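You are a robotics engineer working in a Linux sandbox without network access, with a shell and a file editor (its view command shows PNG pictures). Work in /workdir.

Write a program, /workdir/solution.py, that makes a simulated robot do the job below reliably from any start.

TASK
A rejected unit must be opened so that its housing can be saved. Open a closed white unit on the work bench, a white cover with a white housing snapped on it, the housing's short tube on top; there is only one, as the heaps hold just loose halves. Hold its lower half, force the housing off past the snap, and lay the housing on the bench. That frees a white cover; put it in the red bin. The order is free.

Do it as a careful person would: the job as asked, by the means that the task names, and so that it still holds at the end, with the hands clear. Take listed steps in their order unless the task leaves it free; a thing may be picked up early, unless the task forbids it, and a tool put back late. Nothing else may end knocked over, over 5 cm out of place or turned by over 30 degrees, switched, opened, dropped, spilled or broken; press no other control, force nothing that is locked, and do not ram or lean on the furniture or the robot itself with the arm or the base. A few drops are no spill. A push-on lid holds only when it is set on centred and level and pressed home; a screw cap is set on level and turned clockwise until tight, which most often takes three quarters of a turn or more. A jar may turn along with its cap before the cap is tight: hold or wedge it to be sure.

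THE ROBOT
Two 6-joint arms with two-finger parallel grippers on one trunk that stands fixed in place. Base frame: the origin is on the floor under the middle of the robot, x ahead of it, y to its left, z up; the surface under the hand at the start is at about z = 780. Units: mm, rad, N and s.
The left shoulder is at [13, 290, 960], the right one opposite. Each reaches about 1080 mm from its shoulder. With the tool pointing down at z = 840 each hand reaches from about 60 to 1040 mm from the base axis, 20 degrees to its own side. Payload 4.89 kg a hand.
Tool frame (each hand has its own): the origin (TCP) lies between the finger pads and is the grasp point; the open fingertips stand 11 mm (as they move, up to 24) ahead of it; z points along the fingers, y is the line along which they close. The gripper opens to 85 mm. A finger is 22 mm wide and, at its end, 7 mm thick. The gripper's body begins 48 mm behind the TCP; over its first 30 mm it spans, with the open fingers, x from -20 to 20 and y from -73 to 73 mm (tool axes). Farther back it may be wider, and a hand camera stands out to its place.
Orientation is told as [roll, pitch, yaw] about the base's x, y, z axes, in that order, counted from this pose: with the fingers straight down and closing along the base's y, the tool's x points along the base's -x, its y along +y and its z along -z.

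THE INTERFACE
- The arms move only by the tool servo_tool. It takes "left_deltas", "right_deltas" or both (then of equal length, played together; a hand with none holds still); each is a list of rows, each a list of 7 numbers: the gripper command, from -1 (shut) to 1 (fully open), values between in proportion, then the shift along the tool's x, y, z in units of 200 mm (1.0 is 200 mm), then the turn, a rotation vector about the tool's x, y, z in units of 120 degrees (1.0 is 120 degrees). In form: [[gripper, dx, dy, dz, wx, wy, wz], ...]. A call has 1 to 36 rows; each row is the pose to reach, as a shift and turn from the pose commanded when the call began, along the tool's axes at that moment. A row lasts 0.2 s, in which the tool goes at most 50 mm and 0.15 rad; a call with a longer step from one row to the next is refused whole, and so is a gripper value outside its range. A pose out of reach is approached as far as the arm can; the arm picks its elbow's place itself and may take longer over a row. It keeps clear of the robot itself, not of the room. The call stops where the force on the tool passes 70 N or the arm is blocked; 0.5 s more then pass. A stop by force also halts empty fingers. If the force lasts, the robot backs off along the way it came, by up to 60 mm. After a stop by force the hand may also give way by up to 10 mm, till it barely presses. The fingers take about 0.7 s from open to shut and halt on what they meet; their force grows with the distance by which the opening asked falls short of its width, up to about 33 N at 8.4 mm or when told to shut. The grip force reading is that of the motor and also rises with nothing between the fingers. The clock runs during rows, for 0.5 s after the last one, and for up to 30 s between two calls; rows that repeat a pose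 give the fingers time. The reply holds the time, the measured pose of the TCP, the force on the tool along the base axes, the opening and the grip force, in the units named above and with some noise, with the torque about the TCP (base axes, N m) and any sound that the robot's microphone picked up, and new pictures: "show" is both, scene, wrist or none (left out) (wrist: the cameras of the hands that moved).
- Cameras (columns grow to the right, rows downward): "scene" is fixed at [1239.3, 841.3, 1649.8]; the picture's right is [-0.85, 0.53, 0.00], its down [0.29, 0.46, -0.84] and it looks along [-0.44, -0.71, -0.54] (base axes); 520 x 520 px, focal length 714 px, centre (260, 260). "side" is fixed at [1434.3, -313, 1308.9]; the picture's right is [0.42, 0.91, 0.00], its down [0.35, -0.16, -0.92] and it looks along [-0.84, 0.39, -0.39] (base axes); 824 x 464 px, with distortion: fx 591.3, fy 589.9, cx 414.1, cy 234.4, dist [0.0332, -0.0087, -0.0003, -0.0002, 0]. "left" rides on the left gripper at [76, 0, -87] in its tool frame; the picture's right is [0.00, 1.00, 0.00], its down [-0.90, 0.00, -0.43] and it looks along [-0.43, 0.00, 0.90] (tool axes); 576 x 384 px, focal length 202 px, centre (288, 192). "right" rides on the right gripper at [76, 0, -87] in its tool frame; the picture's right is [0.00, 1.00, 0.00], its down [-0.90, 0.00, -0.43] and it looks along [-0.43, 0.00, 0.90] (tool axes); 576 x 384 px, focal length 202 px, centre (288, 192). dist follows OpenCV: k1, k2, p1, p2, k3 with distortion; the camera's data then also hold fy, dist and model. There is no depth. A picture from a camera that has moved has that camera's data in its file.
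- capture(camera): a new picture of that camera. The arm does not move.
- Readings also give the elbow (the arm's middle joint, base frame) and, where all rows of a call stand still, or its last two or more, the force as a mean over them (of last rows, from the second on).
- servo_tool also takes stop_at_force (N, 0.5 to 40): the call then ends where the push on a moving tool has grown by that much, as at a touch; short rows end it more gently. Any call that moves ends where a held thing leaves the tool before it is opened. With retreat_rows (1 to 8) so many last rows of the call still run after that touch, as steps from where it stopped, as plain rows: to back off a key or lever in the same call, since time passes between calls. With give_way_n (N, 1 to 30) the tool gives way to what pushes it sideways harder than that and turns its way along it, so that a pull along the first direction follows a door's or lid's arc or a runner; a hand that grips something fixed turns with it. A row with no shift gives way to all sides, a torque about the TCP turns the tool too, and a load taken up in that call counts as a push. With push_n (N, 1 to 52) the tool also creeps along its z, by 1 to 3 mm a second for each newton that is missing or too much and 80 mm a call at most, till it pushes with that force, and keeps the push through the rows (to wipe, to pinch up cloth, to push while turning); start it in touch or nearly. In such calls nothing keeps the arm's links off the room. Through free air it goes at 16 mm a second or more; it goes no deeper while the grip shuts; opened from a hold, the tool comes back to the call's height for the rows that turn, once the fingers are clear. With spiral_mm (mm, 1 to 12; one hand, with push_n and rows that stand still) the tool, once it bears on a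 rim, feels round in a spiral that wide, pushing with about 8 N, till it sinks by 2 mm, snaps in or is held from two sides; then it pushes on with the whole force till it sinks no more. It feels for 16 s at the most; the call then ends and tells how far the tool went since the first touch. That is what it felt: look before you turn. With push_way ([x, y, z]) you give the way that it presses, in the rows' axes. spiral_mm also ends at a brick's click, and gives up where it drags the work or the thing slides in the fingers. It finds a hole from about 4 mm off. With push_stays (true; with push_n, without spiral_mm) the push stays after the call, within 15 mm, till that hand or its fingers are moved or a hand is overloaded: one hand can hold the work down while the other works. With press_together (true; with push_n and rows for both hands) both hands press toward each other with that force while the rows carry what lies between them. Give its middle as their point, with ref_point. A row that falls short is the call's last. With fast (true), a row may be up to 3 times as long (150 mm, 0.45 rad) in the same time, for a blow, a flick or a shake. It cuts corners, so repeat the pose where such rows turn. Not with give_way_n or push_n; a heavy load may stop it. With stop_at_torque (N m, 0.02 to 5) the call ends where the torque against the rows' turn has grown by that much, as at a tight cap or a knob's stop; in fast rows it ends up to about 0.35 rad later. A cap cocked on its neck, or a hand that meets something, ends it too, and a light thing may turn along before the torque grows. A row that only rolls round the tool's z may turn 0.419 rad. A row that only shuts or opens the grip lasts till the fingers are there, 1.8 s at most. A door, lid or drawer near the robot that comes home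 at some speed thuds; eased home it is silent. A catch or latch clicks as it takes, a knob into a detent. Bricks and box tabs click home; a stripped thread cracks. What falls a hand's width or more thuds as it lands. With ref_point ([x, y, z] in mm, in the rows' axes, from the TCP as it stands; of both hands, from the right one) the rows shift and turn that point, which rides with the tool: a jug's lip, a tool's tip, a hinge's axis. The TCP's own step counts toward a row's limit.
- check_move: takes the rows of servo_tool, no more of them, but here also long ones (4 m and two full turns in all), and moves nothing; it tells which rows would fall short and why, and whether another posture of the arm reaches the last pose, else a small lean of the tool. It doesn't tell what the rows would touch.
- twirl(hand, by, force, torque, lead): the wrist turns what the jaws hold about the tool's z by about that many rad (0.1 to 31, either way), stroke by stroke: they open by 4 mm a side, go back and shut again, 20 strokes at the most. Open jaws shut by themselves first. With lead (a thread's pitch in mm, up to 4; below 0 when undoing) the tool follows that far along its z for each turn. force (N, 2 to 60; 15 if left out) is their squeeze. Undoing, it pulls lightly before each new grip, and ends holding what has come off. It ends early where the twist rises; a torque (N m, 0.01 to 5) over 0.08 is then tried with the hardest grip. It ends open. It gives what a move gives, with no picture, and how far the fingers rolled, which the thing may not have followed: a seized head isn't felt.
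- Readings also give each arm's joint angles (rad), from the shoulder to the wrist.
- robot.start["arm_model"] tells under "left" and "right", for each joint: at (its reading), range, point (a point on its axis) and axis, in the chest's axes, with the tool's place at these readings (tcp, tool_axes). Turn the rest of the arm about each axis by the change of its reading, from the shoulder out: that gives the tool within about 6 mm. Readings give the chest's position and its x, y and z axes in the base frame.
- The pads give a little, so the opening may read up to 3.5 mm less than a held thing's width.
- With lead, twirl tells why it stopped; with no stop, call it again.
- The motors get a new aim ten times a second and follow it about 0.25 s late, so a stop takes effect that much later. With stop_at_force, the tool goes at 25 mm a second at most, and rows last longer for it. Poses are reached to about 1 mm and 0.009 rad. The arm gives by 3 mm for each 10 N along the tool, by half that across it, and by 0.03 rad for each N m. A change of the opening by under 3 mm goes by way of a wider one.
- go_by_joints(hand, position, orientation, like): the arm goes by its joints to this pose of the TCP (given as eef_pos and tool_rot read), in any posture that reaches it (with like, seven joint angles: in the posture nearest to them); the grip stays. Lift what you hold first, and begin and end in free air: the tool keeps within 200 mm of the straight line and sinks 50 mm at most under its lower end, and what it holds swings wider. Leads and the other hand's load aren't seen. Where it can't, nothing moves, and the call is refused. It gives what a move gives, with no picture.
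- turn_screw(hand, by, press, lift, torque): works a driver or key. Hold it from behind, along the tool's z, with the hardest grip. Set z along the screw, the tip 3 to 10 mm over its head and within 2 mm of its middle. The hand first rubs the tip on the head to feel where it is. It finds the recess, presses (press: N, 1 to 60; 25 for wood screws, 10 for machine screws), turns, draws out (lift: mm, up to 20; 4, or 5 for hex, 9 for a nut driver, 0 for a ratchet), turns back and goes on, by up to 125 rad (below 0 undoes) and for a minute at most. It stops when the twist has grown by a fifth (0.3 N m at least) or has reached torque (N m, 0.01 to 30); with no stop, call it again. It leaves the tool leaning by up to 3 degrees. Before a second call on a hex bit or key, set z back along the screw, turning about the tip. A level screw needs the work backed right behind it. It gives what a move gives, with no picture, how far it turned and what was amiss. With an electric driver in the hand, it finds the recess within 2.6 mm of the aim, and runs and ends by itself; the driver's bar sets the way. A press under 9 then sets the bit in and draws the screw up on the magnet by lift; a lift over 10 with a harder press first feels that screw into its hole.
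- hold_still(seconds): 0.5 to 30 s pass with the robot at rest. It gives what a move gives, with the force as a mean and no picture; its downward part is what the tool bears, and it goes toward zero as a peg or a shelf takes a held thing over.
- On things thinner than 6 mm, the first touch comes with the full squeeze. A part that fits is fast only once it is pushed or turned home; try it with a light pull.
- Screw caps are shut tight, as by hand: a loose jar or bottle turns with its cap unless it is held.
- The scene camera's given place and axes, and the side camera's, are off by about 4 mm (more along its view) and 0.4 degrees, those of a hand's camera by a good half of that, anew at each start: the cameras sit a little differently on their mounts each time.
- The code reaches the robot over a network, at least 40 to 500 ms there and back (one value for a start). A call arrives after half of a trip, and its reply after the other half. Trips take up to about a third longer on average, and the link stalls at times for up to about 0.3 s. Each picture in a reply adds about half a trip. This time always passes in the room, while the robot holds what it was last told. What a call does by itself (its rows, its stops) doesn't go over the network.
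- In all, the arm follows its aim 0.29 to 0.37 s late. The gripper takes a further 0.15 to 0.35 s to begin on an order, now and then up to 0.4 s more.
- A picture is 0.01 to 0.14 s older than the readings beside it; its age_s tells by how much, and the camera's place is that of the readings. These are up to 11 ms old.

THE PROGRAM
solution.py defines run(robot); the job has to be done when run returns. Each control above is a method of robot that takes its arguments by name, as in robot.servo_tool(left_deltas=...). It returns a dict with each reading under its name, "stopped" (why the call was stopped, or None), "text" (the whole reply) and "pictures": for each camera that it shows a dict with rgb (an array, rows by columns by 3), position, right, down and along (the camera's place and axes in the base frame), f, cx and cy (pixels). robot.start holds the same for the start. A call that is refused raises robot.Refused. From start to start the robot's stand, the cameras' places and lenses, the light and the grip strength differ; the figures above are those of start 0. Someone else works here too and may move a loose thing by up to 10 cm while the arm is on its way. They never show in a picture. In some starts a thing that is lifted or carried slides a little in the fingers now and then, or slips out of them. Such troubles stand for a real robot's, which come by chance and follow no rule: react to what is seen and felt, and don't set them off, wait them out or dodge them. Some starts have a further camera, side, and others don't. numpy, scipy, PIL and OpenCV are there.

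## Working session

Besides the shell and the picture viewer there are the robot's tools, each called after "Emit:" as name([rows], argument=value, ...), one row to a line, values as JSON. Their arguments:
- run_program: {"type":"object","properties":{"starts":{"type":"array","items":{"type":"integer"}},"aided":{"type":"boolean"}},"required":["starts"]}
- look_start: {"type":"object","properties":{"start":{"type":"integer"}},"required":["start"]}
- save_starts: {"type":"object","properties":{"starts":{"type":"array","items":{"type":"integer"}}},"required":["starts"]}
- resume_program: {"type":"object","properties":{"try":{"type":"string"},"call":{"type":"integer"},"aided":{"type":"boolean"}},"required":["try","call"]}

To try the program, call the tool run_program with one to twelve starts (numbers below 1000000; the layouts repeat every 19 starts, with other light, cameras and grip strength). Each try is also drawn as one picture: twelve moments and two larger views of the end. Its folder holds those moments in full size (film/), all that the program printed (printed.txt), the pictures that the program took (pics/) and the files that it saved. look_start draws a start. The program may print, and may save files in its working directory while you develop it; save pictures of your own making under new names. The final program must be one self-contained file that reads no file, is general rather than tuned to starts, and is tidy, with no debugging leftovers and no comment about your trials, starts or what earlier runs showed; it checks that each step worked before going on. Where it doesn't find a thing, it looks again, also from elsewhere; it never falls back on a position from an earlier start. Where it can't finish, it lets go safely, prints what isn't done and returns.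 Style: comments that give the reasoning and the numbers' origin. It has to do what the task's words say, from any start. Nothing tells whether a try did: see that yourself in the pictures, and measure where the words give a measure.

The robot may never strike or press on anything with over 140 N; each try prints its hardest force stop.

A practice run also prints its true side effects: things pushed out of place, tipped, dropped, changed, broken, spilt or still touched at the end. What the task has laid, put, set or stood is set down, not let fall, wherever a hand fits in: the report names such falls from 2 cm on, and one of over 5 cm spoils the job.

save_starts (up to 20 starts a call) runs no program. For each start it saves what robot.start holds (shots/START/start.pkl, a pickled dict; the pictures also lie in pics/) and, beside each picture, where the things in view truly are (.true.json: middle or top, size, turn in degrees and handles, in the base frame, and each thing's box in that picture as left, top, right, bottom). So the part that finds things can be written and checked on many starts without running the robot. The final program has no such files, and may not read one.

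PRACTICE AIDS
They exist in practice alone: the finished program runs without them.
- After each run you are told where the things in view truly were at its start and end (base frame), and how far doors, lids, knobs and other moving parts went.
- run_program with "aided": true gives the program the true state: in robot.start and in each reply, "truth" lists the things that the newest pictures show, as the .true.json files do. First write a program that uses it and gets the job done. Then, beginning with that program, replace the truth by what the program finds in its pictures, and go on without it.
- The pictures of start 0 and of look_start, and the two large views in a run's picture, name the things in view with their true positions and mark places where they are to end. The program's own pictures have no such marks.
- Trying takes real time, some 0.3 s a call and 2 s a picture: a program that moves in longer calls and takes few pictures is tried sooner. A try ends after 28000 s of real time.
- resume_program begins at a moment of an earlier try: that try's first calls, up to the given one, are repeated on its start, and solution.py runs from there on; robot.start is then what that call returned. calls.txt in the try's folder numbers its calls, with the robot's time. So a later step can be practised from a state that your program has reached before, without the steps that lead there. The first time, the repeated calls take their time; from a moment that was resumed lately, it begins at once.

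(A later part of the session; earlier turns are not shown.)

```bash
cd /workdir; cat dev/p4_room.py
```

```text
def largest(mask, weight=None):
    labels, count = ndimage.label(mask)
    if not count:
        return mask
    sizes = ndimage.sum(mask if weight is None else weight, labels, range(1, count + 1))
    return labels == 1 + np.argmax(sizes)


def hull_of(points, size):
    out = np.zeros(size, np.uint8)
    if len(points) > 2:
        corners = cv2.convexHull(np.round(16 * np.clip(points, -2000, 2000)).astype(np.int32))
        cv2.fillConvexPoly(out, corners, 1, shift=4)
    return out > 0


def hull(mask):
    return hull_of(np.argwhere(mask)[:, ::-1], mask.shape)


class BenchMap:
    """The pictures laid flat on the bench plane, within the arms' reach."""

    CELL = 4.0

    def __init__(self, views):
        self.xy = np.stack(np.meshgrid(np.arange(200, 1150, self.CELL), np.arange(-700, 700, self.CELL),
                                       indexing="ij"), -1)
        size = self.xy.shape[:2]
        points = np.dstack([self.xy, np.full(size, BENCH + 10)])
        nearest = np.full(size, np.inf)
        green, busy = np.zeros(size, bool), np.ones(size, bool)
        self.white, self.standout = np.zeros(size), np.zeros(size)
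        for view in views:
            seen = view.shows(points.reshape(-1, 3)).reshape(size)
            rgb = sample(view.rgb, view.project(points))
            distance = np.where(seen, np.linalg.norm(points - view.eye, axis=2), np.inf)
            use, nearest = distance < nearest, np.minimum(distance, nearest)
            # Glare and stains on the mat fade softly; things and the bench's
            # edge stand out sharply, by over a tenth of the brightness a cell.
            level = np.log(rgb + 25)
            steps = np.hypot(*np.gradient(level, axis=(0, 1))).max(2)
            busy[use] = (steps > 0.1)[use]
            green[use] = (rgb[..., 1] > 1.12 * rgb[..., 0] + 2)[use] & (rgb[..., 2] < 1.6 * rgb[..., 1])[use]
            if (seen & green).any():
                # Whiteness, as the logarithm of the brightness over the mat's.  A
                # lone part fills a 50 mm square with it and little of a 130 mm one.
                white = seen * (level.min(2) - np.median(level.min(2)[seen & green]))
                contrast = ndimage.uniform_filter(white, 13) - ndimage.uniform_filter(white, 33)
                self.white[use], self.standout[use] = white[use], contrast[use]
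        labels, _ = ndimage.label(busy, np.ones((3, 3)))
        busy &= np.bincount(labels.ravel())[labels] > 12    # smaller specks are glints
        self.mat = largest(~busy, green)
        self.bench = hull(self.mat & green)
        self.white[self.mat] = 0    # that is glare

    def read(self, layer, xy):
        """A layer's values at these places."""
        cells = np.round((np.asarray(xy) - self.xy[0, 0]) / self.CELL).astype(int)
        return layer[tuple(np.moveaxis(np.clip(cells, 0, np.array(layer.shape) - 1), -1, 0))]

    def white_spots(self):
        """Places on the bench where a lone white part may lie, the likeliest
        first: the more bare mat 55 to 80 mm round it, the likelier."""
        radius = self.CELL * np.hypot(*np.mgrid[-20:21, -20:21])
        ring = ((radius > 55) & (radius <= 80)).astype(np.float32)
        alone = cv2.filter2D(self.mat.astype(np.float32), -1, ring / ring.sum())
        peaks = (self.standout == ndimage.maximum_filter(self.standout, 15)) & (self.standout > 0.2)
        peaks &= ndimage.binary_dilation(self.bench, iterations=5)
        return list(self.xy[peaks][np.argsort(-(self.standout * alone ** 3)[peaks])])

    def whiteness(self, xy):
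        """Of a part lying there: over 0.55 for white things, under 0.4 for a stain."""
        return self.read(self.white, circle(xy, 22)).mean()

    def mark(self, xy, radius, free):
        """Note that a part has left, or come to lie at, this place."""
        disc = np.linalg.norm(self.xy - xy, axis=2) < radius
        self.mat[disc], self.white[disc] = free, not free

    def room(self):
        """How far each cell is from the nearest thing or edge."""
        return ndimage.distance_transform_edt(np.pad(self.mat & self.bench, 1))[1:-1, 1:-1] * self.CELL

    def clear_spot(self, near, enough, span=0):
        """A place near the given one with free bench round it, and round the
        line reaching 'span' to each side.  Up to 'enough', a millimetre of room
        is worth going five farther."""
        room = ndimage.minimum_filter1d(self.room(), 1 + 2 * int(span / self.CELL), axis=1)
        merit = 5 * np.minimum(room, enough) - np.linalg.norm(self.xy - near, axis=2)
        best = np.unravel_index(np.where(room > 55, merit, -np.inf).argmax(), room.shape)
        if room[best] <= 55:    # a part reaches that far from its middle
            raise Setback("no clear place on the bench")
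        return self.xy[best]

    def way_out(self, xy, length):
        """The straight way of this length from xy that keeps farthest from things."""
        room = np.minimum(self.room(), length)
        ways = circle((0, 0), length)
        along = self.read(room, xy + ways[:, None] * np.linspace(0, 1, 20)[:, None])
        return np.r_[ways[np.sqrt(along).sum(1).argmax()], 0]


# The bin's frame: the origin is on the bench under its middle, x runs along it
# away from the robot.  The sizes were measured in pictures from above.
BIN_TOP = np.array([114.0, 73.0, 123.0])    # half length, half width and height of the rim
BIN_FOOT = np.array([110.0, 68.0, 0.0])
BIN_INSIDE = np.array([107.0, 66.0, 5.0])   # likewise of the floor
BIN_LIP = 69.0      # the front wall is this low
BIN_BAR = 88.0      # x at which a stacking bar crosses it


def find_bin(views, known=None):
    """The bin's pose, or None: a box of its size is moved over the bench till
    its outline matches the largest red patch.  A patch that the picture's edge
    cuts off fits many poses, so it can only confirm and trim a known one."""
    corners = np.vstack([grid([-1, 1], [-1, 1], [1]) * size for size in (BIN_TOP, BIN_FOOT)])
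    evidence, guesses = [], []
    for view in views:
        r, g, b = view.rgb[::2, ::2].transpose(2, 0, 1)
        not_orange = g - b < 0.075 * (r - b)    # that ratio is about 0 for red, 0.14 for orange
        red = largest(ndimage.binary_opening((r > 1.75 * g + 4) & (r > 1.6 * b + 4) & not_orange))
        whole = red.sum() == red[1:-1, 1:-1].sum()
        if red.sum() < 150 or (known is None and not whole):
            continue
        pixels = 2.0 * np.indices(red.shape).reshape(2, -1).T[:, ::-1]
        rays = np.c_[(pixels - view.centre) / view.f, np.ones(len(pixels))] @ view.axes.T
        points = view.eye + rays * ((BENCH + BIN_TOP[2] / 2 - view.eye[2]) / np.minimum(rays[:, 2:], -0.05))
        evidence.append((view, np.where(hull(red), 1.0, -1.0 * view.shows(points).reshape(red.shape))))
        if whole:
            guesses += [np.r_[np.median(points[red.ravel()], axis=0)[:2], yaw] for yaw in range(-90, 90, 30)]

    def placed(p):
        return pose(turn(Z, (p[2] + 90) % 180 - 90), [p[0], p[1], BENCH])

    def misfit(p):
        """From -1 for a perfect match, with a slight pull toward the known pose."""
        box = apply(placed(p), corners)
        match = sum(votes[hull_of(view.project(box) / 2, votes.shape)].sum() for view, votes in evidence)
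        pull = 0 if known is None else 0.001 * min(sum(gap(known, placed(p))), 50)
        return pull - match / max(sum((votes > 0).sum() for _, votes in evidence), 1)

    firsts = sorted(guesses, key=misfit)[:4]
    if known is not None:
        firsts.append(np.r_[known[:2, 3], heading(known)])
    best = min((optimize.minimize(misfit, p, method="Nelder-Mead", options={
        "initial_simplex": p + np.r_[[np.zeros(3)], np.diag([20, 20, 10])], "xatol": 0.3, "fatol": 0.001})
        for p in firsts), key=lambda r: r.fun, default=None)
    if best is None or best.fun > -0.65 or (not guesses and sum(gap(known, placed(best.x))) > 35):
        return None
    return placed(best.x)


def room_in_bin(points):
    """How near to a wall these points, in the bin's frame, come when they are
    lowered straight down into it."""
    x, y, z = points.T
    front = np.maximum(z - BIN_LIP, BIN_INSIDE[0] + x)
    others = np.maximum(z - BIN_TOP[2], np.minimum(BIN_BAR - x, BIN_INSIDE[1] - np.abs(y)))
    return min(front.min(), others.min())


def room_by_bin(points):
    """Likewise, when they are lowered outside it."""
    x, y, z = points.T
    over_lip = np.minimum(z - BIN_LIP, BIN_INSIDE[1] - 6 - np.abs(y))
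    return np.max([np.abs(x) - BIN_TOP[0], np.abs(y) - BIN_TOP[1], z - BIN_TOP[2], over_lip], axis=0).min()


def fit_leaning(view, bin_at):
    """The cover's best pose leaning on the bin's front wall, and its agreement."""
    guesses = []
    for slope, face, spin in grid([35, 52, 68, 82], [0, 180], range(0, 360, 15)):
        rotation = turn(Y, face - slope) @ turn(Z, spin)
        x, y, z = (COVER.points @ rotation.T).T
        place = [-BIN_FOOT[0] - x[z < z.min() + BIN_LIP].max(), -y.mean(), -z.min()]
        guesses.append(bin_at @ pose(rotation, place))
    return search(COVER, [view], guesses, grid([-8, -2, 4], range(-60, 61, 4), [0]) @ bin_at[:3, :3].T, keep=8)


def white_in_bin(view, bin_at):
    """The area, in square mm, of the bin's floor that is hidden by something not red."""
    floor = apply(bin_at, grid(range(-104, 105, 2), range(-64, 65, 2), [BIN_INSIDE[2] + 8]))
    r, g, b = sample(view.rgb, view.project(floor[view.shows(floor)])).T
    return 4 * np.count_nonzero(r < 1.25 * g)
```

```bash
cd /workdir; cat dev/p5_arms.py
```

```text
# ---------------------------------------------------------------- moving

def heading_and_lean(rotation):
    """Split tool axes into a turn about the vertical and a lean after it (rad)."""
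    lean = unit(np.cross(-Z, rotation[:, 2])) * np.radians(angle(-Z, rotation[:, 2]))
    flat = Rotation.from_rotvec(-lean).as_matrix() @ rotation @ DOWN.T
    return np.r_[np.arctan2(flat[1, 0], flat[0, 0]), lean]


class Load:
    """A part in the fingers: its pose in the tool frame, and how wide it holds them."""

    def __init__(self, shape, in_hand, opening):
        self.shape, self.in_hand, self.opening = shape, in_hand, opening


class Arms:
    """Moves to poses in the base frame, with an eye on what the hands hold."""

    def __init__(self, robot):
        self.robot = robot
        self.now = robot.start
        self.grip = dict.fromkeys(HANDS, 1.0)
        self.load = {}      # by hand
        self.lost = {}      # by shape: where it left the fingers
        self.heard_pop = False

    def tool(self, hand):
        return tool_pose(self.now, hand)

    def opening(self, hand):
        return self.now[hand + "_opening"]

    def held(self, hand):
        """The pose of what the hand holds."""
        return self.tool(hand) @ self.load[hand].in_hand

    def look(self, hand):
        return View({**self.now, "pictures": self.robot.capture(camera=hand)["pictures"]}, hand, self.load)

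    def rows(self, hand, poses):
        """Rows count from the measured pose, so each move mends the last one's miss."""
        steps = inverse(self.tool(hand)) @ np.array(poses)
        turns = Rotation.from_matrix(steps[:, :3, :3]).as_rotvec() / np.radians(120)
        return np.c_[np.full(len(steps), self.grip[hand]), steps[:, :3, 3] / 200, turns].tolist()

    def play(self, paths, touch=None, push=None):
        """One call.  Tells whether it ended at the touch that was asked for."""
        call = {hand + "_deltas": self.rows(hand, poses) for hand, poses in paths.items()}
        if touch:
            call["stop_at_force"] = touch
        if push:
            hand, = paths
            call.update(push_n=push, push_way=(-Z @ self.tool(hand)[:3, :3]).tolist())
        self.now = self.robot.servo_tool(**call)
        self.heard_pop |= "pop" in self.now.get("heard", "")
        stopped = self.now["stopped"] or ""
        for hand, load in list(self.load.items()):
            left_it = "left the tool" in stopped and hand + " hand" in stopped
            if left_it or self.opening(hand) < 0.6 * load.opening:
                self.lost[load.shape] = apply(self.held(hand), load.shape.middle)
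                del self.load[hand]
                raise Slip(f"the {load.shape.name} slipped out of the {hand} hand")
        if "left the tool" in stopped:      # told late of a slip that the opening has shown
            raise Slip(stopped)
        if stopped and not (touch and "as much as was asked" in stopped):
            raise Setback(stopped)
        return bool(stopped)

    def way(self, hand, goal):
        """The start and the change of position, heading and lean toward a goal.
        The last joint turns only 175 degrees each way, so the tool goes round
        the way that keeps it within half a turn of its middle."""
        start, end = (np.r_[m[:3, 3], heading_and_lean(m[:3, :3])] for m in (self.tool(hand), goal))
        side = 1 if hand == "left" else -1
        swing = np.diff([np.arctan2(p[1] - side * SHOULDER, p[0]) for p in (start, end)])[0]
        wrist = side * self.now[hand + "_joint angles"][-1] - swing    # it undoes the arm's swing
        change = end - start
        change[3] = (wrist + change[3] + np.pi) % (2 * np.pi) - np.pi - wrist
        return start, change

    @staticmethod
    def along(start, change, fractions):
        return [pose(Rotation.from_rotvec(p[4:]).as_matrix() @ turn(Z, np.degrees(p[3])) @ DOWN, p[:3])
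                for p in start + np.outer(fractions, change)]

    def go(self, step=35.0, touch=None, push=None, **goals):
        """Move the named hands in straight lines, and tell whether they touched.
        Rows stay well within their 50 mm and 0.15 rad; the last is repeated, as
        the arm follows late."""
        ways = {hand: self.way(hand, goal) for hand, goal in goals.items()}
        count = max(max(np.linalg.norm(c[:3]) / step, np.linalg.norm(c[3:]) / 0.12) for _, c in ways.values())
        fractions = np.r_[np.linspace(0, 1, int(count) + 2)[1:], 1.0]
        for part in np.array_split(fractions, 1 + len(fractions) // 24):
            if self.play({hand: self.along(*way, part) for hand, way in ways.items()}, touch, push):
                return True
        for hand, goal in goals.items():
            distance, spin = gap(self.tool(hand), goal)
            if distance > 12 or spin > 4:
                raise Setback(f"the {hand} hand fell short of its aim")
        return False

    def creep(self, hand, goal, slack=0.0):
        """Go exactly to a pose close to things.  A touch may end it only within
        the given slack of the goal."""
        for _ in range(3):
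            touched = self.go(step=8.0, touch=5.0, **{hand: goal})
            distance = gap(self.tool(hand), goal)[0]
            if touched and distance > slack:
                raise Setback(f"something is in the {hand} hand's way")
            if touched:
                self.draw_back(hand, 3)
            if touched or distance < 0.6:
                break

    def reaches(self, hand, goal, *then):
        poses = self.along(*self.way(hand, goal), [0.25, 0.5, 0.75, 1]) + list(then)
        return "would fall short" not in self.robot.check_move(**{hand + "_deltas": self.rows(hand, poses)})["text"]

    def fingers(self, hand, width):
        """Set the opening, and return it.  Opening the fingers ends a hold."""
        self.grip[hand] = 2 * width / 85 - 1
        if width:
            self.load.pop(hand, None)
        self.play({hand: [self.tool(hand)] * 2})
        return self.opening(hand)

    def draw_back(self, hand, distance):
        tool = self.tool(hand)
        self.go(step=15.0, **{hand: shifted(tool, -distance * tool[:3, 2])})

    def rise(self, hand, height):
        """Go straight up.  An arm at full stretch has to draw in as well."""
        by = height - self.tool(hand)[2, 3]
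        if by > 5:
            goal = shifted(self.tool(hand), by * Z)
            self.go(step=25.0, **{hand: goal if self.reaches(hand, goal) else shifted(goal, -0.4 * by * X)})
```

```bash
cd /workdir; head -c 28000 dev/p6_job.py
```

```text
# ---------------------------------------------------------------- the job

# Tool poses in the part frame.
# On the tube: the fingertips reach 22 mm down it, 3 mm short of the deck, and
# the camera is over the wavy end, from where it sees most of the housing.
TUBE_GRIP = pose(axes(-Z, -Y), [0, 0, 1.5])
# On the rim: from the round end, with the tips 2 mm short of the boss.  The
# 22 mm pads lie beneath the seam, with their upper edge 2 mm under it, so they
# bear on the cover alone.
PAD = 11.0
RIM_GRIP = pose(axes(-Y, -Z), [0, SIDE_END + 2 + fingertips(WIDTH), SEAM - 2 - PAD])
# These two grips are at right angles.  With the unit tipped by 45 degrees both
# hands slant down to it, each from its own side, and clear the bench.
TIPPED = axes([0, -1, 1], X)
WORK_HEIGHT = BENCH + 88    # of the mouth: the unit's lowest corner is 64 mm below it
# For a look over the bench the tool leans forward, so that the fingers hide
# less.  Hands wait at the first outlook, above the tallest things on the bench.
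LOOKING = turn(Y, -30) @ DOWN
OUTLOOKS = [(440, 230), (560, 160), (380, 160), (540, 330)]
HIGH = BENCH + 350
MATCH = 0.42        # agreement of a part in full view is 0.45 to 0.7, of other things under 0.37
SNAP_LIMIT = 35.0   # the snap gives at about 15 N; more means that both halves are pinched


class Job(Arms):
    def __init__(self, robot):
        super().__init__(robot)
        self.opened = self.housing_laid = self.cover_binned = False
        self.map = self.first_map = self.bin = None
        self.pinch_shift = np.zeros(3)      # what missed pinches have taught, in the part frame

    def steps_left(self):
        """The steps that can be taken next, first one that empties a hand.  Each
        begins with whatever is in the hands, and is done or raises a Setback."""
        if not self.opened:
            return [self.open_unit]
        housing = [] if self.housing_laid else [self.lay_housing]
        cover = [] if self.cover_binned else [self.bin_cover]
        return housing + cover if "right" in self.load else cover + housing

    def open_unit(self):
        self.part_hands()
        if "right" not in self.load:
            self.pick_up(UNIT, "right")
        self.force_apart()

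    def lay_housing(self):
        self.part_hands()
        if "right" not in self.load:
            self.pick_up(HOUSING, "right")
        at = self.set_down("right", y=-110)     # out of the left hand's way
        at = self.find_again(HOUSING, "right", at)
        for bench_map in (self.first_map, self.map):
            bench_map.mark(apply(at, HOUSING.middle)[:2], 55, free=False)
        del self.lost[HOUSING]
        self.housing_laid = True

    def bin_cover(self):
        self.part_hands()
        if "left" not in self.load and not self.cover_in_bin():
            self.topple_cover()
            self.pick_up(COVER, "left")
        if "left" in self.load:
            self.put_in_bin()
            if not self.cover_in_bin():
                raise Setback("the cover is not to be seen in the bin")
        self.cover_binned = True

    # ------------------------------------------------------------ finding

    def stand_back(self, hands=HANDS, outlook=OUTLOOKS[0]):
        x, y = outlook
        goals = {hand: pose(LOOKING, [x, y if hand == "left" else -y, HIGH]) for hand in hands}
        if any(gap(self.tool(hand), goal)[0] > 20 for hand, goal in goals.items()):
            for hand in hands:
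                self.rise(hand, BENCH + 190)
            self.go(**goals)

    def surveys(self, hand, near=None):
        """Pictures of the bench, each time from another place: from where the
        hands are, if that is high enough, from the outlooks and from above the
        given point."""
        if min(self.tool(h)[2, 3] for h in HANDS) > HIGH + 20:
            yield [self.look(h) for h in HANDS]
        for outlook in OUTLOOKS:
            self.stand_back(outlook=outlook)
            yield [self.look(h) for h in HANDS]
            if near is not None and outlook == OUTLOOKS[0]:
                self.go(**{hand: pose(LOOKING, [min(near[0], 800) - 130, near[1], BENCH + 250])})
                yield [self.look(hand)]

    @staticmethod
    def fit_lying(shape, views, xy):
        """The shape's best pose on the bench within 20 mm of xy, and its agreement.
        A cover on its back looks just like an upright one sunk 12 mm into the
        bench, so the fit that stays on the bench is preferred."""
        shifts = grid(range(-20, 21, 5), range(-20, 21, 5), [0])
        fits = [search(shape, views, [shape.resting(up, yaw, xy) for yaw in range(0, 360, 15)], shifts, keep=4)
                for up in shape.rests]
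        return max(fits, key=lambda f: f[1] - 0.015 * abs(apply(f[0], shape.points)[:, 2].min() - BENCH))

    def recognise(self, shape, views, spots):
        """The part's pose at that one of these spots which shows it best, or None.
        The two halves have one outline, so the other must fit worse."""
        other = {COVER: HOUSING, HOUSING: COVER}.get(shape)
        for at, score in sorted((self.fit_lying(shape, views, xy) for xy in spots), key=lambda f: -f[1]):
            if score > MATCH and (other is None or score > self.fit_lying(other, views, apply(at, shape.middle))[1]):
                return at
        return None

    def find(self, shape, hand):
        """The part's pose on the bench.  So that a loose half is never taken for
        one that has slipped, that is sought only near where it fell, and only
        where nothing white lay before."""
        near, all_views = self.lost.get(shape), []
        for views in self.surveys(hand, near):
            all_views += views
            self.map = BenchMap(all_views)
            spots = self.map.white_spots()
            if near is not None:
                spots = [xy for xy in sorted(spots, key=self.map.whiteness, reverse=True)
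                         if np.linalg.norm(xy - near[:2]) < 300 and self.first_map.whiteness(xy) < 0.47]
            at = self.recognise(shape, views, spots[:4])
            if at is not None:
                self.map.mark(apply(at, shape.middle)[:2], 60 if shape is COVER else 70, free=True)
                self.first_map = self.first_map or self.map
                return at
        raise Setback(f"the {shape.name} is not to be seen")

    def find_again(self, shape, hand, at):
        """Its pose from close by, wherever it may have been moved meanwhile."""
        view, middle = self.look(hand), apply(at, shape.middle)[:2]
        spots = [xy for xy in BenchMap([view]).white_spots() if 15 < np.linalg.norm(xy - middle) < 150]
        fit = self.recognise(shape, [view], [middle] + spots[:2])
        if fit is None:
            raise Setback(f"the {shape.name} is no longer where it was")
        # The camera may be some 5 mm off along its view; the bench's height is surer.
        height = apply(fit, shape.points)[:, 2].min() - BENCH
        return shifted(fit, view.axes[:, 2] / -view.axes[2, 2] * np.clip(height, -6, 6))

    def check_hold(self, hand, views):
        """See how the part sits in the fingers.  It may have slid along the
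        pads or swung between them, and the round tube may have spun."""
        load, tool = self.load[hand], self.tool(hand)
        pads = pose(position=[0, 0, 10])
        turns = grid(range(-32, 33, 8), [-10, 0, 10]) if hand == "right" else grid(range(-96, 97, 8), [0])
        guesses = [tool @ pads @ pose(turn(Y, swing) @ turn(Z, spin)) @ inverse(pads) @ load.in_hand
                   for swing, spin in turns]
        shifts = grid(range(-12, 13, 3), [0], range(-6, 16, 3)) @ tool[:3, :3].T
        at, score = search(load.shape, views, guesses, shifts)
        if score > 0.25:    # less than in full view: the part is in the hand's shade
            load.in_hand = inverse(tool) @ at
        return score > 0.25

    # ------------------------------------------------------------ picking up and setting down

    def tube_grasp(self, at):
        """The grasp on the tube.  A wrist at its limit may take it a little turned."""
        for spin in (0, -15, 15):
            grasp = at @ TUBE_GRIP @ pose(turn(Z, spin))
            if self.reaches("right", grasp):
                return grasp
        raise Setback("the tube is out of reach")

    def flats_grasp(self, at):
        """The grasp on a cover that lies on the bench, or None if there is no room
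        for it: upright, across the flat sides and clear of the boss, the tips
        just off the bench.  Only with its camera over the round end will the
        hand fit into the bin."""
        x, y, _ = apply(at, [0, SIDE_END + 5 + PAD, SOLE])
        for spin in (0, -7, 7, -13, 13):    # the wrist misses 20 degrees of the circle
            grasp = pose(turn(Z, spin) @ axes(-Z, at[:3, 1]), [x, y, BENCH + 0.5 + fingertips(WIDTH)])
            if room_by_bin(apply(inverse(self.bin) @ grasp, hand_points(WIDTH + 16))) > 8 and self.reaches("left", grasp):
                return grasp
        return None

    def hover(self, shape, hand, at):
        """Look down on the part, and follow it till it is where it was last seen."""
        for _ in range(4):
            if shape is COVER:      # with the fingers above the bin's walls
                place = np.r_[apply(at, [0, 0, SOLE])[:2], BENCH + BIN_TOP[2] + 25]
                goals = [pose(turn(Z, spin) @ axes(-Z, at[:3, 1]), place) for spin in (0, -20, 20)]
                self.go(left=next((goal for goal in goals if self.reaches(hand, goal)), goals[0]))
            else:
                self.go(right=self.tube_grasp(at) @ pose(position=-70 * Z))
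            before, at = at, self.find_again(shape, hand, at)
            distance, spin = gap(before, at)
            if distance < 12 and spin < 10:
                break
        return at

    def pick_up(self, shape, hand):
        # The tube gets 11 mm of play a side, the cover 8.
        width, wide_open = (WIDTH, WIDTH + 16) if shape is COVER else (TUBE, TUBE + 22)
        for laden in list(self.load):
            self.set_down(laden)
        self.fingers(hand, 85)
        at = self.find(shape, hand)
        self.stand_back([h for h in HANDS if h != hand and self.tool(h)[2, 3] < HIGH - 30])
        self.fingers(hand, wide_open)
        at = self.hover(shape, hand, at)
        grasp = self.flats_grasp(at) if shape is COVER else self.tube_grasp(at)
        if grasp is None:
            self.drag_clear(at)
            raise Setback("there was no room to take the cover; it has been slid into the open")
        try:
            self.go(**{hand: grasp @ pose(position=-45 * Z)})
            self.creep(hand, grasp, slack=4)
            if abs(self.fingers(hand, 0) - width) > 2:
                raise Setback(f"the fingers missed the {shape.name}")
        except Setback:
            self.fingers(hand, wide_open)
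            self.draw_back(hand, 70)
            if shape is COVER and self.map.read(self.map.room(), apply(at, shape.middle)[:2]) < 75:
                self.drag_clear(self.hover(shape, hand, at))
            raise
        self.load[hand] = Load(shape, inverse(self.tool(hand)) @ at, self.opening(hand))
        self.lost.pop(shape, None)
        self.go(step=15.0, **{hand: shifted(self.tool(hand), 30 * Z)})

    def drag_clear(self, at):
        """Slide a cover that lies too close to something into the open.  The shut
        fingers lean that way, so that their leading edge hooks into its hole."""
        hole = apply(at, [0, 0, SEAM if at[2, 2] > 0 else SOLE])
        way = self.map.way_out(apply(at, COVER.middle)[:2], 110)
        hooks = []
        for veer, camera in grid([0, -25, 25, -50, 50], [1, -1]):
            ahead = turn(Z, veer) @ unit(way)
            rotation = axes(-Z - 0.45 * ahead, camera * ahead)
            hook = pose(rotation, hole + 2 * ahead - rotation @ [camera * PAD, 0, fingertips(0)])
            room = room_by_bin(apply(inverse(self.bin) @ hook, hand_points(0)))
            if self.reaches("left", shifted(hook, 100 * Z), hook):
                hooks.append((min(room, 15) - 0.05 * abs(veer) - camera, hook))
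        if not hooks:
            raise Setback("the cover is out of reach")
        hook = max(hooks, key=lambda h: h[0])[1]
        self.fingers("left", 0)
        self.go(left=shifted(hook, 125 * Z))
        self.go(step=20.0, left=shifted(hook, 30 * Z))
        try:
            touched = self.go(step=2.0, touch=3.0, left=shifted(hook, (BENCH - 4 - hole[2]) * Z))
            if touched and self.tool("left")[2, 3] < hook[2, 3] + 12:   # higher, it is on something else
                self.lost[COVER] = hole + way
                self.go(step=5.0, push=4.0, left=shifted(self.tool("left"), way))
        finally:
            self.rise("left", BENCH + 150)

    def lowest(self, hand):
        """The height of the held part's lowest point."""
        return apply(self.held(hand), self.load[hand].shape.points)[:, 2].min()

    def lower_onto(self, hand, level):
        """Lower the held part by feel, and press it down lightly so that it
        stands when it is let go.  Tells whether that is within 15 mm of the
        level: the part may have slid unseen, or a finger may land first."""
        def with_part_at(height):
            return {hand: shifted(self.tool(hand), (height - self.lowest(hand)) * Z)}

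        if self.lowest(hand) > level + 35 and self.go(step=10.0, touch=5.0, **with_part_at(level + 25)):
            return False
        if not self.go(step=3.0, touch=3.0, **with_part_at(level - 15)):
            return False
        self.play({hand: [self.tool(hand)] * 5}, push=3.0)
        return self.lowest(hand) < level + 15

    def set_down(self, hand, y=None):
        """Set the held part on a clear place of the bench, near the given y or
        else just below, and draw the hand away.  Returns the part's pose."""
        shape = self.load[hand].shape
        near = apply(self.held(hand), shape.middle)[:2]
        near[1] = near[1] if y is None else y
        for place in self.lost.values():
            self.map.mark(place[:2], 90, free=False)
        for _ in range(3):
            xy = self.map.clear_spot(near, enough=90)
            if hand == "right":     # held by the tube, it can be laid just as it will rest
                self.check_hold(hand, [self.look(hand)])
                rest = shape.resting(shape.rests[0], heading(self.held(hand)), xy)
                goal = shifted(rest, 30 * Z) @ inverse(self.load[hand].in_hand)
            else:
                goal = shifted(self.tool(hand), np.r_[xy - apply(self.held(hand), shape.middle)[:2], 0])
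            self.go(step=25.0, **{hand: goal})
            if self.lower_onto(hand, BENCH):
                at = self.held(hand)
                self.fingers(hand, min(self.opening(hand) + 22, 85))
                self.lost[shape] = apply(at, shape.middle)
                self.draw_back(hand, 70)
                return at
            self.go(step=15.0, **{hand: shifted(self.tool(hand), 30 * Z)})
        raise Setback(f"the {shape.name} doesn't come to rest on the bench")

    # ------------------------------------------------------------ opening the unit

    def present(self):
        """Bring the unit to the tipped pose with the left hand facing it, and
        return its pose as both cameras see it."""
        # The low cameras stand some 130 mm to each side of the unit.
        x, y = self.map.clear_spot([self.held("right")[0, 3] - 20, 10], enough=90, span=130)
        aim = pose(TIPPED, [x, y - 20, WORK_HEIGHT])
        self.fingers("left", 46)
        self.go(step=25.0, right=aim @ inverse(self.load["right"].in_hand))
        if gap(self.tool("left"), aim @ RIM_GRIP)[0] > 200:
            self.go(left=aim @ pose(position=[0, 170, -10]) @ RIM_GRIP)
        self.go(left=aim @ pose(position=[0, 75, -10]) @ RIM_GRIP)
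        for _ in range(3):
            seen = self.check_hold("right", [self.look(hand) for hand in HANDS])
            tips = apply(inverse(self.load["right"].in_hand), [0, 0, fingertips(TUBE)])
            if not seen or tips[2] > -9:    # too little of the tube is left between the pads
                break
            distance, spin = gap(self.held("right"), aim)
            if distance < 8 and spin < 6:
                return self.held("right")
            self.go(step=15.0, right=aim @ inverse(self.load["right"].in_hand))
        self.draw_back("left", 100)
        self.set_down("right")
        raise Setback("the unit sits badly in the fingers; taking it afresh")

    def pinch_cover(self, at):
        """Take the cover's rim with the left hand, and return the unit's pose as
        felt.  The rim is only 6 mm high, so half-open fingers first feel for the
        underside, between the round end and the pins."""
        def left(x, y, z):
            return at @ pose(RIM_GRIP[:3, :3], [x, y, z])

        under = SOLE - PAD
        self.go(left=left(0, 62, under - 6))
        self.creep("left", left(0, 32, under - 6))
        touched = self.go(step=1.5, touch=3.0, left=left(0, 32, under + 9))
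        miss = (inverse(at) @ self.tool("left"))[2, 3] - under
        self.go(left=left(0, 32, under + miss - 4))
        if not touched or miss < -4:
            raise Setback("the cover's underside is not where it was seen")
        self.fingers("left", 80)
        self.creep("left", left(*(RIM_GRIP[:3, 3] + miss * Z + self.pinch_shift)))
        width = self.fingers("left", 0)
        if abs(width - WIDTH) > 1.5:
            # Too wide is on the boss; a little narrow, on the round end; else under the rim.
            self.pinch_shift += 2 * (Y if width > WIDTH else -Y if width > 57 else Z)
            raise Setback("the fingers missed the cover's flat sides")
        return shifted(at, miss * at[:3, 2])

    def pull(self, n):
        """Draw the housing off along n, 4 mm at a time: the arms give, so that
        each step adds about 5 N.  Returns when the hands have come apart."""
        def spread():
            return n @ (self.tool("right")[:3, 3] - self.tool("left")[:3, 3])

        first, slack = spread(), self.tool("right")
        for _ in range(10):
            self.play({"right": [shifted(self.tool("right"), 4 * n)] * 3})
            force, moved = -n @ self.now["right_mean force"], spread() - first
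            if moved > 6 and force < 2.5:
                return
            if not self.heard_pop and (force > SNAP_LIMIT or moved > 2):
                self.pinch_shift += -Z if force > 20 else 0.5 * Z
                break
        self.go(step=5.0, right=slack)
        raise Setback("the snap didn't give")

    def force_apart(self):
        """Open the unit.  However that ends, note what each hand now holds."""
        try:
            at = self.pinch_cover(self.present())
            self.load["left"] = Load(COVER, inverse(self.tool("left")) @ at, self.opening("left"))
            self.pull(at[:3, 2])
            self.opened = True
        finally:
            self.opened |= self.heard_pop
            if self.opened and "left" not in self.load:
                self.lost.setdefault(COVER, self.tool("right")[:3, 3])
            if self.opened and "right" in self.load:
                self.load["right"].shape = HOUSING
            elif self.opened:
                self.lost[HOUSING] = self.lost.pop(UNIT)
            elif "left" in self.load and "right" not in self.load:
                self.load["left"].shape = UNIT
                del self.lost[UNIT]
            else:
                self.lost.pop(COVER, None)
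                self.fingers("left", 85)

    def part_hands(self):
        """Where the hands have been working together, give each its own room."""
        if gap(self.tool("left"), self.tool("right"))[0] < 120:
            self.draw_back("right", 20 if "right" in self.load else 60)
            self.go(step=20.0, left=shifted(self.tool("left"), [0, 85, 10]))

    # ------------------------------------------------------------ the bin

    def see_bin(self):
        """Unless the bin's place is known, get it roughly from the waiting right
        hand or else in a survey."""
        self.stand_back(["right"])
        if self.bin is None:
            self.bin = find_bin([self.look("right")])
        surveys = self.surveys("left")
        while self.bin is None:
            views = next(surveys, None)
            if views is None:
                raise Setback("the red bin is not to be seen")
            self.bin = find_bin(views)

    def bin_has_moved(self, view):
        """Take the bin's place from a close picture, and tell whether it is
        another.  Two such pictures may differ by 12 mm."""
        before, self.bin = self.bin, find_bin([view], self.bin)
        if self.bin is None:
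            raise Setback("the bin is no longer where it was")
        distance, spin = gap(before, self.bin)
        return distance > 20 or spin > 6

    def plan_bin(self):
        """Left tool poses in the bin's frame, with the cover just high enough to
        pass the front wall: before the bin, midway between its side walls, and
        over the place for the cover.  The jaws lie along the bin, where there is
        room for them.  The hand leans forward, to reach and to see, and away
        from its camera, to lift that over the side wall."""
        cover = apply(self.load["left"].in_hand, COVER.points[::5])
        points = np.vstack([hand_points(WIDTH + 12), cover])
        lift = (BIN_LIP + 11) * Z

        def best_shift(placed, xs):
            shift = max(grid(xs, range(-36, 37, 3), [0]),
                        key=lambda s: min(room_in_bin(placed + s), 25) - 0.05 * s[0] - 0.01 * abs(s[1]))
            return shift, room_in_bin(placed + shift)

        plans = []
        for side, forward, aside in grid([-1, 1], range(10, 51, 10), range(0, 21, 5)):
            tool = pose(turn(Y, -forward) @ turn(X, side * aside) @ axes(-Z, side * Y))
            tool[2, 3] = BIN_INSIDE[2] - apply(tool, points)[:, 2].min()
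            placed = apply(tool, points)
            shift, room = best_shift(placed + 5 * Z, range(-40, 11, 10))
            twist = abs(np.degrees(self.way("left", self.bin @ tool)[1][3]))
            if room > 0:
                entry = best_shift(placed + lift, shift[:1])[0]
                plans.append((0.1 * abs(forward - 20) + 0.02 * twist - min(room, 18),
                              shifted(tool, entry + lift), shifted(tool, shift + lift)))
        for _, entry, over in sorted(plans, key=lambda p: p[0]):
            gate = shifted(entry, -(BIN_TOP[0] + 115 + entry[0, 3]) * X)
            # With 15 mm to spare, as the bin's place is only roughly known.
            if self.reaches("left", *(self.bin @ p for p in (gate, shifted(over, 15 * X), shifted(over, -lift)))):
                return gate, entry, over
        raise Setback("the bin is out of reach")

    def put_in_bin(self):
        self.see_bin()
        self.rise("left", self.tool("left")[2, 3] + BENCH + BIN_LIP + 11 - self.lowest("left"))
        gate, entry, over = self.plan_bin()
        for _ in range(4):      # till a look from there asks for no great change
            self.go(step=25.0, left=self.bin @ gate)
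            view = self.look("left")
            self.check_hold("left", [view])
            self.bin_has_moved(view)
            gate, entry, over = self.plan_bin()
            distance, spin = gap(self.tool("left"), self.bin @ gate)
            if distance < 30 and spin < 15:
                break
        if max(gap(self.tool("left"), self.bin @ gate)) > 5:
            self.go(step=15.0, left=self.bin @ gate)
        self.go(step=20.0, left=self.bin @ entry)
        way_up = shifted(self.tool("left"), 60 * Z - 30 * X)
        try:
            if self.bin_has_moved(self.look("left")):
                raise Setback("the bin has been moved")
            if gap(self.tool("left"), self.bin @ over)[0] > 2:
                self.go(step=15.0, left=self.bin @ over)
            if not self.lower_onto("left", BENCH + BIN_INSIDE[2]):
                raise Setback("the hand met the bin before the cover reached its floor")
            self.lost[COVER] = apply(self.held("left"), COVER.middle)
            self.fingers("left", WIDTH + 12)
        finally:
            self.rise("left", BENCH + over[2, 3])
            self.go(step=20.0, left=way_up)

    def lost_by_bin(self):
        return np.linalg.norm(self.lost[COVER][:2] - self.bin[:2, 3]) < 220

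    def cover_in_bin(self):
        """Look for the cover on the bin's floor, if it left the hand near it.
        A wall may hide it in one picture and glare may feign it in one, so two
        of three must agree."""
        self.see_bin()
        if not self.lost_by_bin():
            return False
        self.rise("left", BENCH + 200)
        self.fingers("left", 85)
        side = 1 if self.tool("left")[:3, 0] @ self.bin[:3, 1] > 0 else -1
        areas = []
        for x in (-180, -120, -60):
            goal = self.bin @ pose(turn(Y, -30) @ axes(-Z, side * Y), [x, -70 * side, 210])
            if self.reaches("left", goal):
                self.go(left=goal)
                view = self.look("left")
                self.bin_has_moved(view)
                areas.append(white_in_bin(view, self.bin))
        return sum(area > 2200 for area in areas) > len(areas) / 2     # half of the cover's area

    def topple_cover(self):
        """A cover that has fallen may lean on the bin's front wall.  Push its
        foot in till its top stands above the wall, and rake that over."""
        if not self.lost_by_bin():
            return
        self.go(left=self.bin @ pose(LOOKING, [-250, 0, 210]))
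        at, score = fit_leaning(self.look("left"), self.bin)
        if score < MATCH or abs(at[2, 2]) > 0.9:    # within 25 degrees of level it can be taken
            return
        points = apply(inverse(self.bin) @ at, COVER.points)
        foot, top = points[points[:, 2] < points[:, 2].min() + 15].mean(0), points[points[:, 2].argmax()]
        wall = -BIN_TOP[0]
        self.fingers("left", 0)
        if top[2] < BIN_LIP + 15:
            self.brush(LOOKING, [points[:, 0].min() - 25, foot[1], 9], [wall - 20, foot[1], 9])
        y = np.clip(top[1], -45, 45)    # between the side walls
        self.brush(axes(-Z, Y), [wall + 35, y, BIN_LIP + 2], [wall - 55, y, BIN_LIP + 2])

    def brush(self, rotation, start, end):
        """A light stroke of the shut fingertips, given in the bin's frame."""
        first, last = (self.bin @ pose(rotation, tips - rotation[:, 2] * fingertips(0)) for tips in (start, end))
        self.go(left=shifted(first, 90 * Z))
        try:
            self.creep("left", first)
            self.go(step=5.0, touch=2.5, left=last)
        finally:
            self.draw_back("left", 110)

    def leave(self):
        """Set down whatever is still held, and take the hands clear."""
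        for step in [self.part_hands] + [lambda h=h: self.set_down(h) for h in self.load] + [self.stand_back]:
            try:
                step()
            except (Setback, self.robot.Refused) as why:
                print("While leaving:", why)


def run(robot):
    job, patience = Job(robot), collections.defaultdict(lambda: 30)
    while steps := [step for step in job.steps_left() if patience[step] > 0]:
        try:
            steps[0]()
        except (Setback, robot.Refused) as why:
            print("Setback:", why)
            # A slip comes by chance; anything else may well come again.
            patience[steps[0]] -= 1 if isinstance(why, Slip) else 3
    job.leave()
    steps = {"opening the unit": job.opened, "laying the housing on the bench": job.housing_laid,
             "putting the cover in the red bin": job.cover_binned}
    undone = [step for step, done in steps.items() if not done]
    print("Not done: " + ", ".join(undone) if undone else "Done: housing on the bench, cover in the red bin.")
```

```bash
cd /workdir; ls -t dev | head; cat dev/t18.py; echo ----; cat dev/t17.py; echo ----; cat dev/tail.py; echo ----; cat dev/chaos.py; echo ----; cat dev/fault.py; echo; cat dev/sum.sh; echo; cat dev/ov.py
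```

```text
p6_job.py
p4_room.py
fault1.py
fault.py
p1_geo.py
p5_arms.py
tail.py
chaos1.py
ov.py
t18.py
import sys,glob,re; sys.path.insert(0,'dev')
from ov import *
from multiprocessing import Pool
def one(d):
    out=[]
    txt=open(d+'/dev.txt').read()
    ks=[eval(m) for m in re.findall(r'find_bin v(\[[^\]]*\])',txt)]
    if not ks: return out
    V=load(d[5:]+'/../'+d[5:]); st=int(d.split('start')[1]); 
    hx=None
    m=re.search(r'find_bin v\[[^\]]*\] \[ *([\d.]+)',txt)
    tx=min((850,900,950),key=lambda x:abs(x-float(m.group(1))))
    known=None
    for k in ks:
        t=time.time(); r=find_bin([V[i] for i in k],known); dt=time.time()-t
        out.append((d[5:],k,V[k[0]].camera,known is None,None if r is None else np.r_[r[0,3]-tx,r[1,3]-115,heading(r)],dt))
        if r is not None: known=r
    return out
if __name__=='__main__':
    ds=sorted(glob.glob('runs/01[3-9]_*')+glob.glob('runs/02*'))
    ds=[d for d in ds if glob.glob(d+'/log.pkl')]
    with Pool(4) as p: R=p.map(one,ds)
    for o in R:
        if o: print(o[0][0],' | '.join(('F' if f else '')+('None' if e is None else '%.0f %.0f %.0f'%tuple(e)) for _,k,c,f,e,dt in o), 'max %.2fs'%max(x[-1] for x in o))
----
import sys; sys.path.insert(0,'dev')
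from ov import *
V=load('020_start3')
ims=[]
for k in (7,8,9,10,11,15):
    v=V[k]; im=np.ascontiguousarray((255*(v.p['rgb'][:,:,::-1]/255.)**0.7).astype(np.uint8))
    B=pose(position=[950,115,780])
    def line(pts,c):
        px=v.project(apply(B,pts)); cv2.polylines(im,[np.round(px*16).astype(np.int32)],False,c,1,cv2.LINE_AA,4)
    for s in (-1,1):
        line([[-114,s*71,0],[-117,s*73,65],[-114,s*73,65],[-50,s*75,125],[117,s*75,125],[110,s*68,0]],(0,255,0))
    ims.append(im)
cv2.imwrite('v/z.png',np.vstack([np.hstack(ims[:3]),np.hstack(ims[3:])]))
----


# ======== development logging only
import pickle as _pk, time as _tm
np.set_printoptions(precision=1, suppress=True, linewidth=200)
_LOG = []; _J = []
_print = print; _F = open('dev.txt', 'w')
def _dev(*a): _print(*a, file=_F, flush=True)
def print(*a): _print(*a); _dev(_t(), '>>', *a)
def _t(): return '%5.1f' % _J[0].now['time_s']
def _wrap(obj, name, fmt):
    f = getattr(obj, name) if not isinstance(obj, dict) else obj[name]
    def g(*a, **k):
        r = f(*a, **k)
        try: s = fmt(r, *a, **k)
        except Exception as e: s = 'fmt ' + repr(e)
        if s: _dev(_t(), name, s)
        return r
    if isinstance(obj, dict): obj[name] = g
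    else: setattr(obj, name, g)
_init = Job.__init__
def _i(self, robot): _init(self, robot); _J.append(self)
Job.__init__ = _i
def _look(self, hand):
    c = self.robot.capture(camera=hand)
    r = {**{k: v for k, v in self.now.items() if k not in ('pictures', 'text', 'arm_model')}, 'pictures': c['pictures'], 'truth': c.get('truth')}
    v = View(r, hand, self.load); v.k = len(_LOG); _LOG.append({'reply': r, 'cam': hand, 'load': {h: (l.shape.name, l.in_hand) for h, l in self.load.items()}, 'fits': []}); return v
Arms.look = _look
def _s(r, shape, views, *a, **k):
    for v in views: _LOG[v.k]['fits'].append((shape.name, r[0], r[1]))
    return f"{shape.name} v{[v.k for v in views]} {r[1]:.2f} {r[0][:3,3]} n{100*r[0][:3,2]} u{100*r[0][:3,0]}"
_wrap(globals(), 'search', lambda r, *a, **k: _s(r, *a, **k) if r[1] > 0.33 else (_s(r, *a, **k), '')[1])
_wrap(globals(), "find_bin", lambda r, views, *a: f"v{[v.k for v in views]} " + ('None' if r is None else f"{r[:2,3]} {np.degrees(np.arctan2(r[1,0], r[0,0])):.1f}"))
_wrap(globals(), 'white_in_bin', lambda r, *a: str(r))
def _ch(r, s, hand, cams):
    m = s.load[hand].in_hand @ (TUBE_GRIP if hand == 'right' else RIM_GRIP)
    return f"{hand} {r} off {m[:3,3]} rot {np.degrees(Rotation.from_matrix(m[:3,:3]).as_rotvec())}"
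_wrap(Job, 'check_hold', _ch)
_wrap(Arms, 'fingers', lambda r, s, h, w: f"{h} {r}" if not w else '')
_pc = Job.pinch_cover
def _pc2(self, at):
    r = _pc(self, at); _dev(_t(), 'miss %.1f' % ((inverse(at) @ r)[2, 3]), 'tcp', (inverse(r) @ self.tool('left'))[:3, 3]); return r
Job.pinch_cover = _pc2
_wrap(Job, 'lower_onto', lambda r, s, h, l: f"{h} {r} {s.lowest(h) - l:.1f}")
_wrap(Job, 'plan_bin', lambda r, s: f"{r[1][:3,3]} {r[2][:3,3]} z{100*r[1][:3,2]} x{100*r[1][:3,0]}")
_wrap(Job, 'flats_grasp', lambda r, s, at: 'None' if r is None else f"{r[:3,3]} z{100*r[:3,2]}")
_pl = Arms.play
def _pl2(self, paths, touch=None, push=None):
    try: r = _pl(self, paths, touch, push)
    except Slip: _dev(_t(), 'lost', {k.name: v for k, v in self.lost.items()}, self.now['stopped']); raise
    if r and (_VERB or any('drag_clear' == f.name for f in __import__('traceback').extract_stack())): _dev(_t(), 'touch', [self.tool(h)[:3, 3] for h in paths], [self.now[h + '_ft_force'] for h in paths])
    if push: _dev(_t(), 'pushed', self.tool('left')[:3, 3], self.now['left_ft_force'])
    if self.now['time_s'] > 1500: raise SystemExit
    return r
Arms.play = _pl2; _VERB = False
_wrap(Job, 'drag_clear', lambda r, s, at: f"{at[:3,3]} -> {s.lost[COVER]}")
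_wrap(Job, 'hover', lambda r, s, sh, h, at: f'{sh.name} {apply(r, sh.middle)} n{100*r[:3,2]} u{100*r[:3,0]}')
_wrap(Job, 'pull', lambda r, s, at: f"pop {s.heard_pop}")
_run = run
def run(robot):
    try: _run(robot)
    finally:
        _dev('time', _t()); _pk.dump(_LOG, open('log.pkl', 'wb'))
_wrap(globals(), 'fit_leaning', lambda r, v, b: f"{r[1]:.2f} {apply(inverse(b) @ r[0], COVER.middle)} n{100*r[0][:3,2]} top {apply(inverse(b) @ r[0], COVER.points)[:,2].max():.0f}")
----

def print(*a): _dev(_t(), '>>', *a)
_QUOTA = dict(QUOTA); _rng = np.random.default_rng(); _pl3 = Arms.play; _left = {}
def _chaos(self, paths, touch=None, push=None):
    for h, poses in paths.items():
        ld = self.load.get(h)
        if ld is None or push or len(paths) > 1 or _QUOTA.get(ld.shape.name, 0) <= 0: continue
        if ld.shape is not COVER and 'left' in self.load and gap(self.tool('left'), self.tool('right'))[0] < 70: continue
        if id(ld) not in _left: _left[id(ld)] = [_rng.uniform(*{'cover': (60, 380), 'unit': (30, 220), 'housing': (20, 170)}[ld.shape.name]), ld]
        last = self.tool(h)
        for k, p in enumerate(poses):
            _left[id(ld)][0] -= gap(last, p)[0]; last = p
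            if _left[id(ld)][0] < 0:
                _QUOTA[ld.shape.name] -= 1
                rows = self.rows(h, (list(poses) + [poses[-1]] * 3)[:k + 3])
                for r in rows[k:]: r[0] = 2 * (ld.opening + 8) / 85 - 1
                self.now = self.robot.servo_tool(**{h + '_deltas': rows})
                self.lost[ld.shape] = apply(self.held(h), ld.shape.middle); del self.load[h]
                _dev(_t(), 'DROP', ld.shape.name, self.lost[ld.shape])
                raise Slip('forced')
    return _pl3(self, paths, touch, push)
Arms.play = _chaos
----

def print(*a): _dev(_t(), '>>', *a)
import os as _os
_CASES = CASES
def _next():
    for k in range(100):
        try: _os.close(_os.open(f'/tmp/fault_{TAG}_{k}', _os.O_CREAT | _os.O_EXCL)); return k
        except FileExistsError: pass
_run2 = run
def run(robot):
    case = _CASES[_next() % len(_CASES)]; _dev('CASE', case, _os.getcwd())
    kind, arg = case; once = [True]
    def first():
        r = once[0]; once[0] = False; return r
    if kind == 'pinch':
        i0 = Job.__init__
        def i1(self, robot): i0(self, robot); self.pinch_shift = np.array(arg, float)
        Job.__init__ = i1
    if kind == 'letgo':
        p0 = Job.pull
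        def p1(self, n):
            if first():
                self.now = self.robot.servo_tool(**{arg + '_deltas': [[2 * (self.opening(arg) + 8) / 85 - 1] + [0] * 6] * 3})
                if arg == 'right':
                    self.now = self.robot.servo_tool(right_deltas=[[-0.2, 0, 0, -k * 0.05, 0, 0, 0] for k in (1, 2, 3, 3)])
                else:
                    self.now = self.robot.servo_tool(left_deltas=[[0.8, 0, 0, -k * 0.08, 0, 0, 0] for k in (1, 2, 3, 3)])
            return p0(self, n)
        Job.pull = p1
    if kind == 'find':
        f0 = Job.find
        Job.find = lambda self, s, h: shifted(f0(self, s, h), np.array(arg) * first())
    if kind == 'hover':
        h0 = Job.hover
        Job.hover = lambda self, s, h, at: shifted(h0(self, s, h, at), np.array(arg) * first())
    if kind == 'bin':
        b0 = Job.see_bin
        def b1(self):
            b0(self)
            if first(): self.bin = shifted(self.bin, arg)
        Job.see_bin = b1
    if kind == 'lean':
        u0 = Job.put_in_bin
        def u1(self):
            if not first(): return u0(self)
            d, face, slope, y = arg
            self.see_bin(); self.rise('left', BENCH + 130)
            R = turn(Y, 90 - slope) @ axes(face * X, face * Y)
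            R = R if R[2, 1] > 0 else R @ turn(Z, 180)
            p = COVER.points @ R.T; low = p[p[:, 2].argmin()]
            bx = min((850, 900, 950), key=lambda v: abs(v - self.bin[0, 3]))
            goal = pose(R, [bx - 110 - d - low[0], 115 + y, BENCH + 3 - low[2]]) @ inverse(self.load['left'].in_hand)
            self.go(left=shifted(goal, [-60, 0, 70])); self.go(step=15.0, left=shifted(goal, [0, 0, 40])); self.go(step=10.0, left=goal)
            self.lost[COVER] = apply(self.held('left'), COVER.middle)
            self.fingers('left', 80); self.fingers('left', 80); self.rise('left', BENCH + 190)
            raise Slip('stood against the wall')
        Job.put_in_bin = u1
    _run2(robot)
    if kind == 'lean' and arg[0] == 38:
        j = _J[0]; j.fingers('left', 0); bx = min((850, 900, 950), key=lambda v: abs(v - j.bin[0, 3]))
        for x in (-114, -110):
            p = pose(axes(-Z, Y), [bx + x, 115, BENCH + 80 + fingertips(0)])
            j.go(left=shifted(p, 80 * Z)); j.go(left=p); j.go(step=1.0, touch=1.5, left=shifted(p, -25 * Z))
            _dev('LIP', j.tool('left')[2, 3] - fingertips(0) - BENCH, j.now['left_ft_force']); j.rise('left', BENCH + 200)


#!/bin/bash
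for d in $(ls -d runs/$1_* | sort -t t -k3 -n); do echo "== $d $(tail -1 $d/dev.txt)"; grep '>>' $d/dev.txt | sed 's/.*>> //; s/Setback: //; s/there was no room.*/drag/; s/the cover slipped.*/slip/; s/Done: .*/DONE/' | uniq -c | awk '{n=$1; $1=""; printf "%s%s;", $0, (n>1? " x"n : "")}'; echo; done

import sys,pickle,time; sys.path.insert(0,'dev')
from mont import crop,tile
exec(''.join(open(f'dev/{f}.py').read() for f in ('p1_geo','p2_shape','p3_see','p4_room','p5_arms','p6_job')))
np.set_printoptions(precision=2,suppress=True,linewidth=170)
SH={s.name:s for s in (UNIT,HOUSING,COVER)}
def load(run):
    import glob
    L=pickle.load(open((glob.glob(f'runs/{run}/log.pkl') or glob.glob(f'runs/{run}*/log.pkl'))[0],'rb')); V=[]
    for e in L:
        ld={h:Load(SH[n],m,0) for h,(n,m) in e['load'].items()} if isinstance(e['load'],dict) else {h:Load(COVER,inverse(RIM_GRIP),0) for h in e['load'] if h=='left'}
        v=View(e['reply'],e['cam'],ld); v.p=e['reply']['pictures'][e['cam']]; v.e=e; V.append(v)
    return V
def draw(v,shape,at,txt='',W=480,H=400,mm=130,dots=True):
    im,M=crop(v.p,apply(at,shape.middle),mm=mm,W=W,H=H,gam=0.7)
    pts,nr=v.edges(shape,at); px=v.project(pts)
    if len(pts) and dots:
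        ag=agreement(v.grain,px,nr)
        for q,a in zip(px@M[:,:2].T+M[:,2],ag): cv2.circle(im,(int(round(q[0])),int(round(q[1]))),1,(0,255,0) if a>0.4 else (0,0,255),-1)
    cv2.putText(im,txt,(5,20),0,0.6,(0,255,255),2); return im
def whole(v,txt=''):
    im=(255*(v.p['rgb'][:,:,::-1]/255.)**0.8).astype(np.uint8); im=cv2.resize(im,(480,320),interpolation=cv2.INTER_AREA); im=np.pad(im,((0,80),(0,0),(0,0)))
    cv2.putText(im,txt,(5,350),0,0.6,(0,255,255),2); return im
if __name__=='__main__':
    V=load(sys.argv[1]); ims=[]
    for a in sys.argv[2:]:
        k=int(a.rstrip('wr')); v=V[k]
        if a.endswith('w') or not v.e['fits']: ims.append(whole(v,a))
        else:
            n,at,sc=max(v.e['fits'],key=lambda f:f[2]); ims.append(draw(v,SH[n],at,f'{k} {n} {sc:.2f}',dots=not a.endswith('r')))
    cv2.imwrite('v/z.png',tile(ims,4))
```

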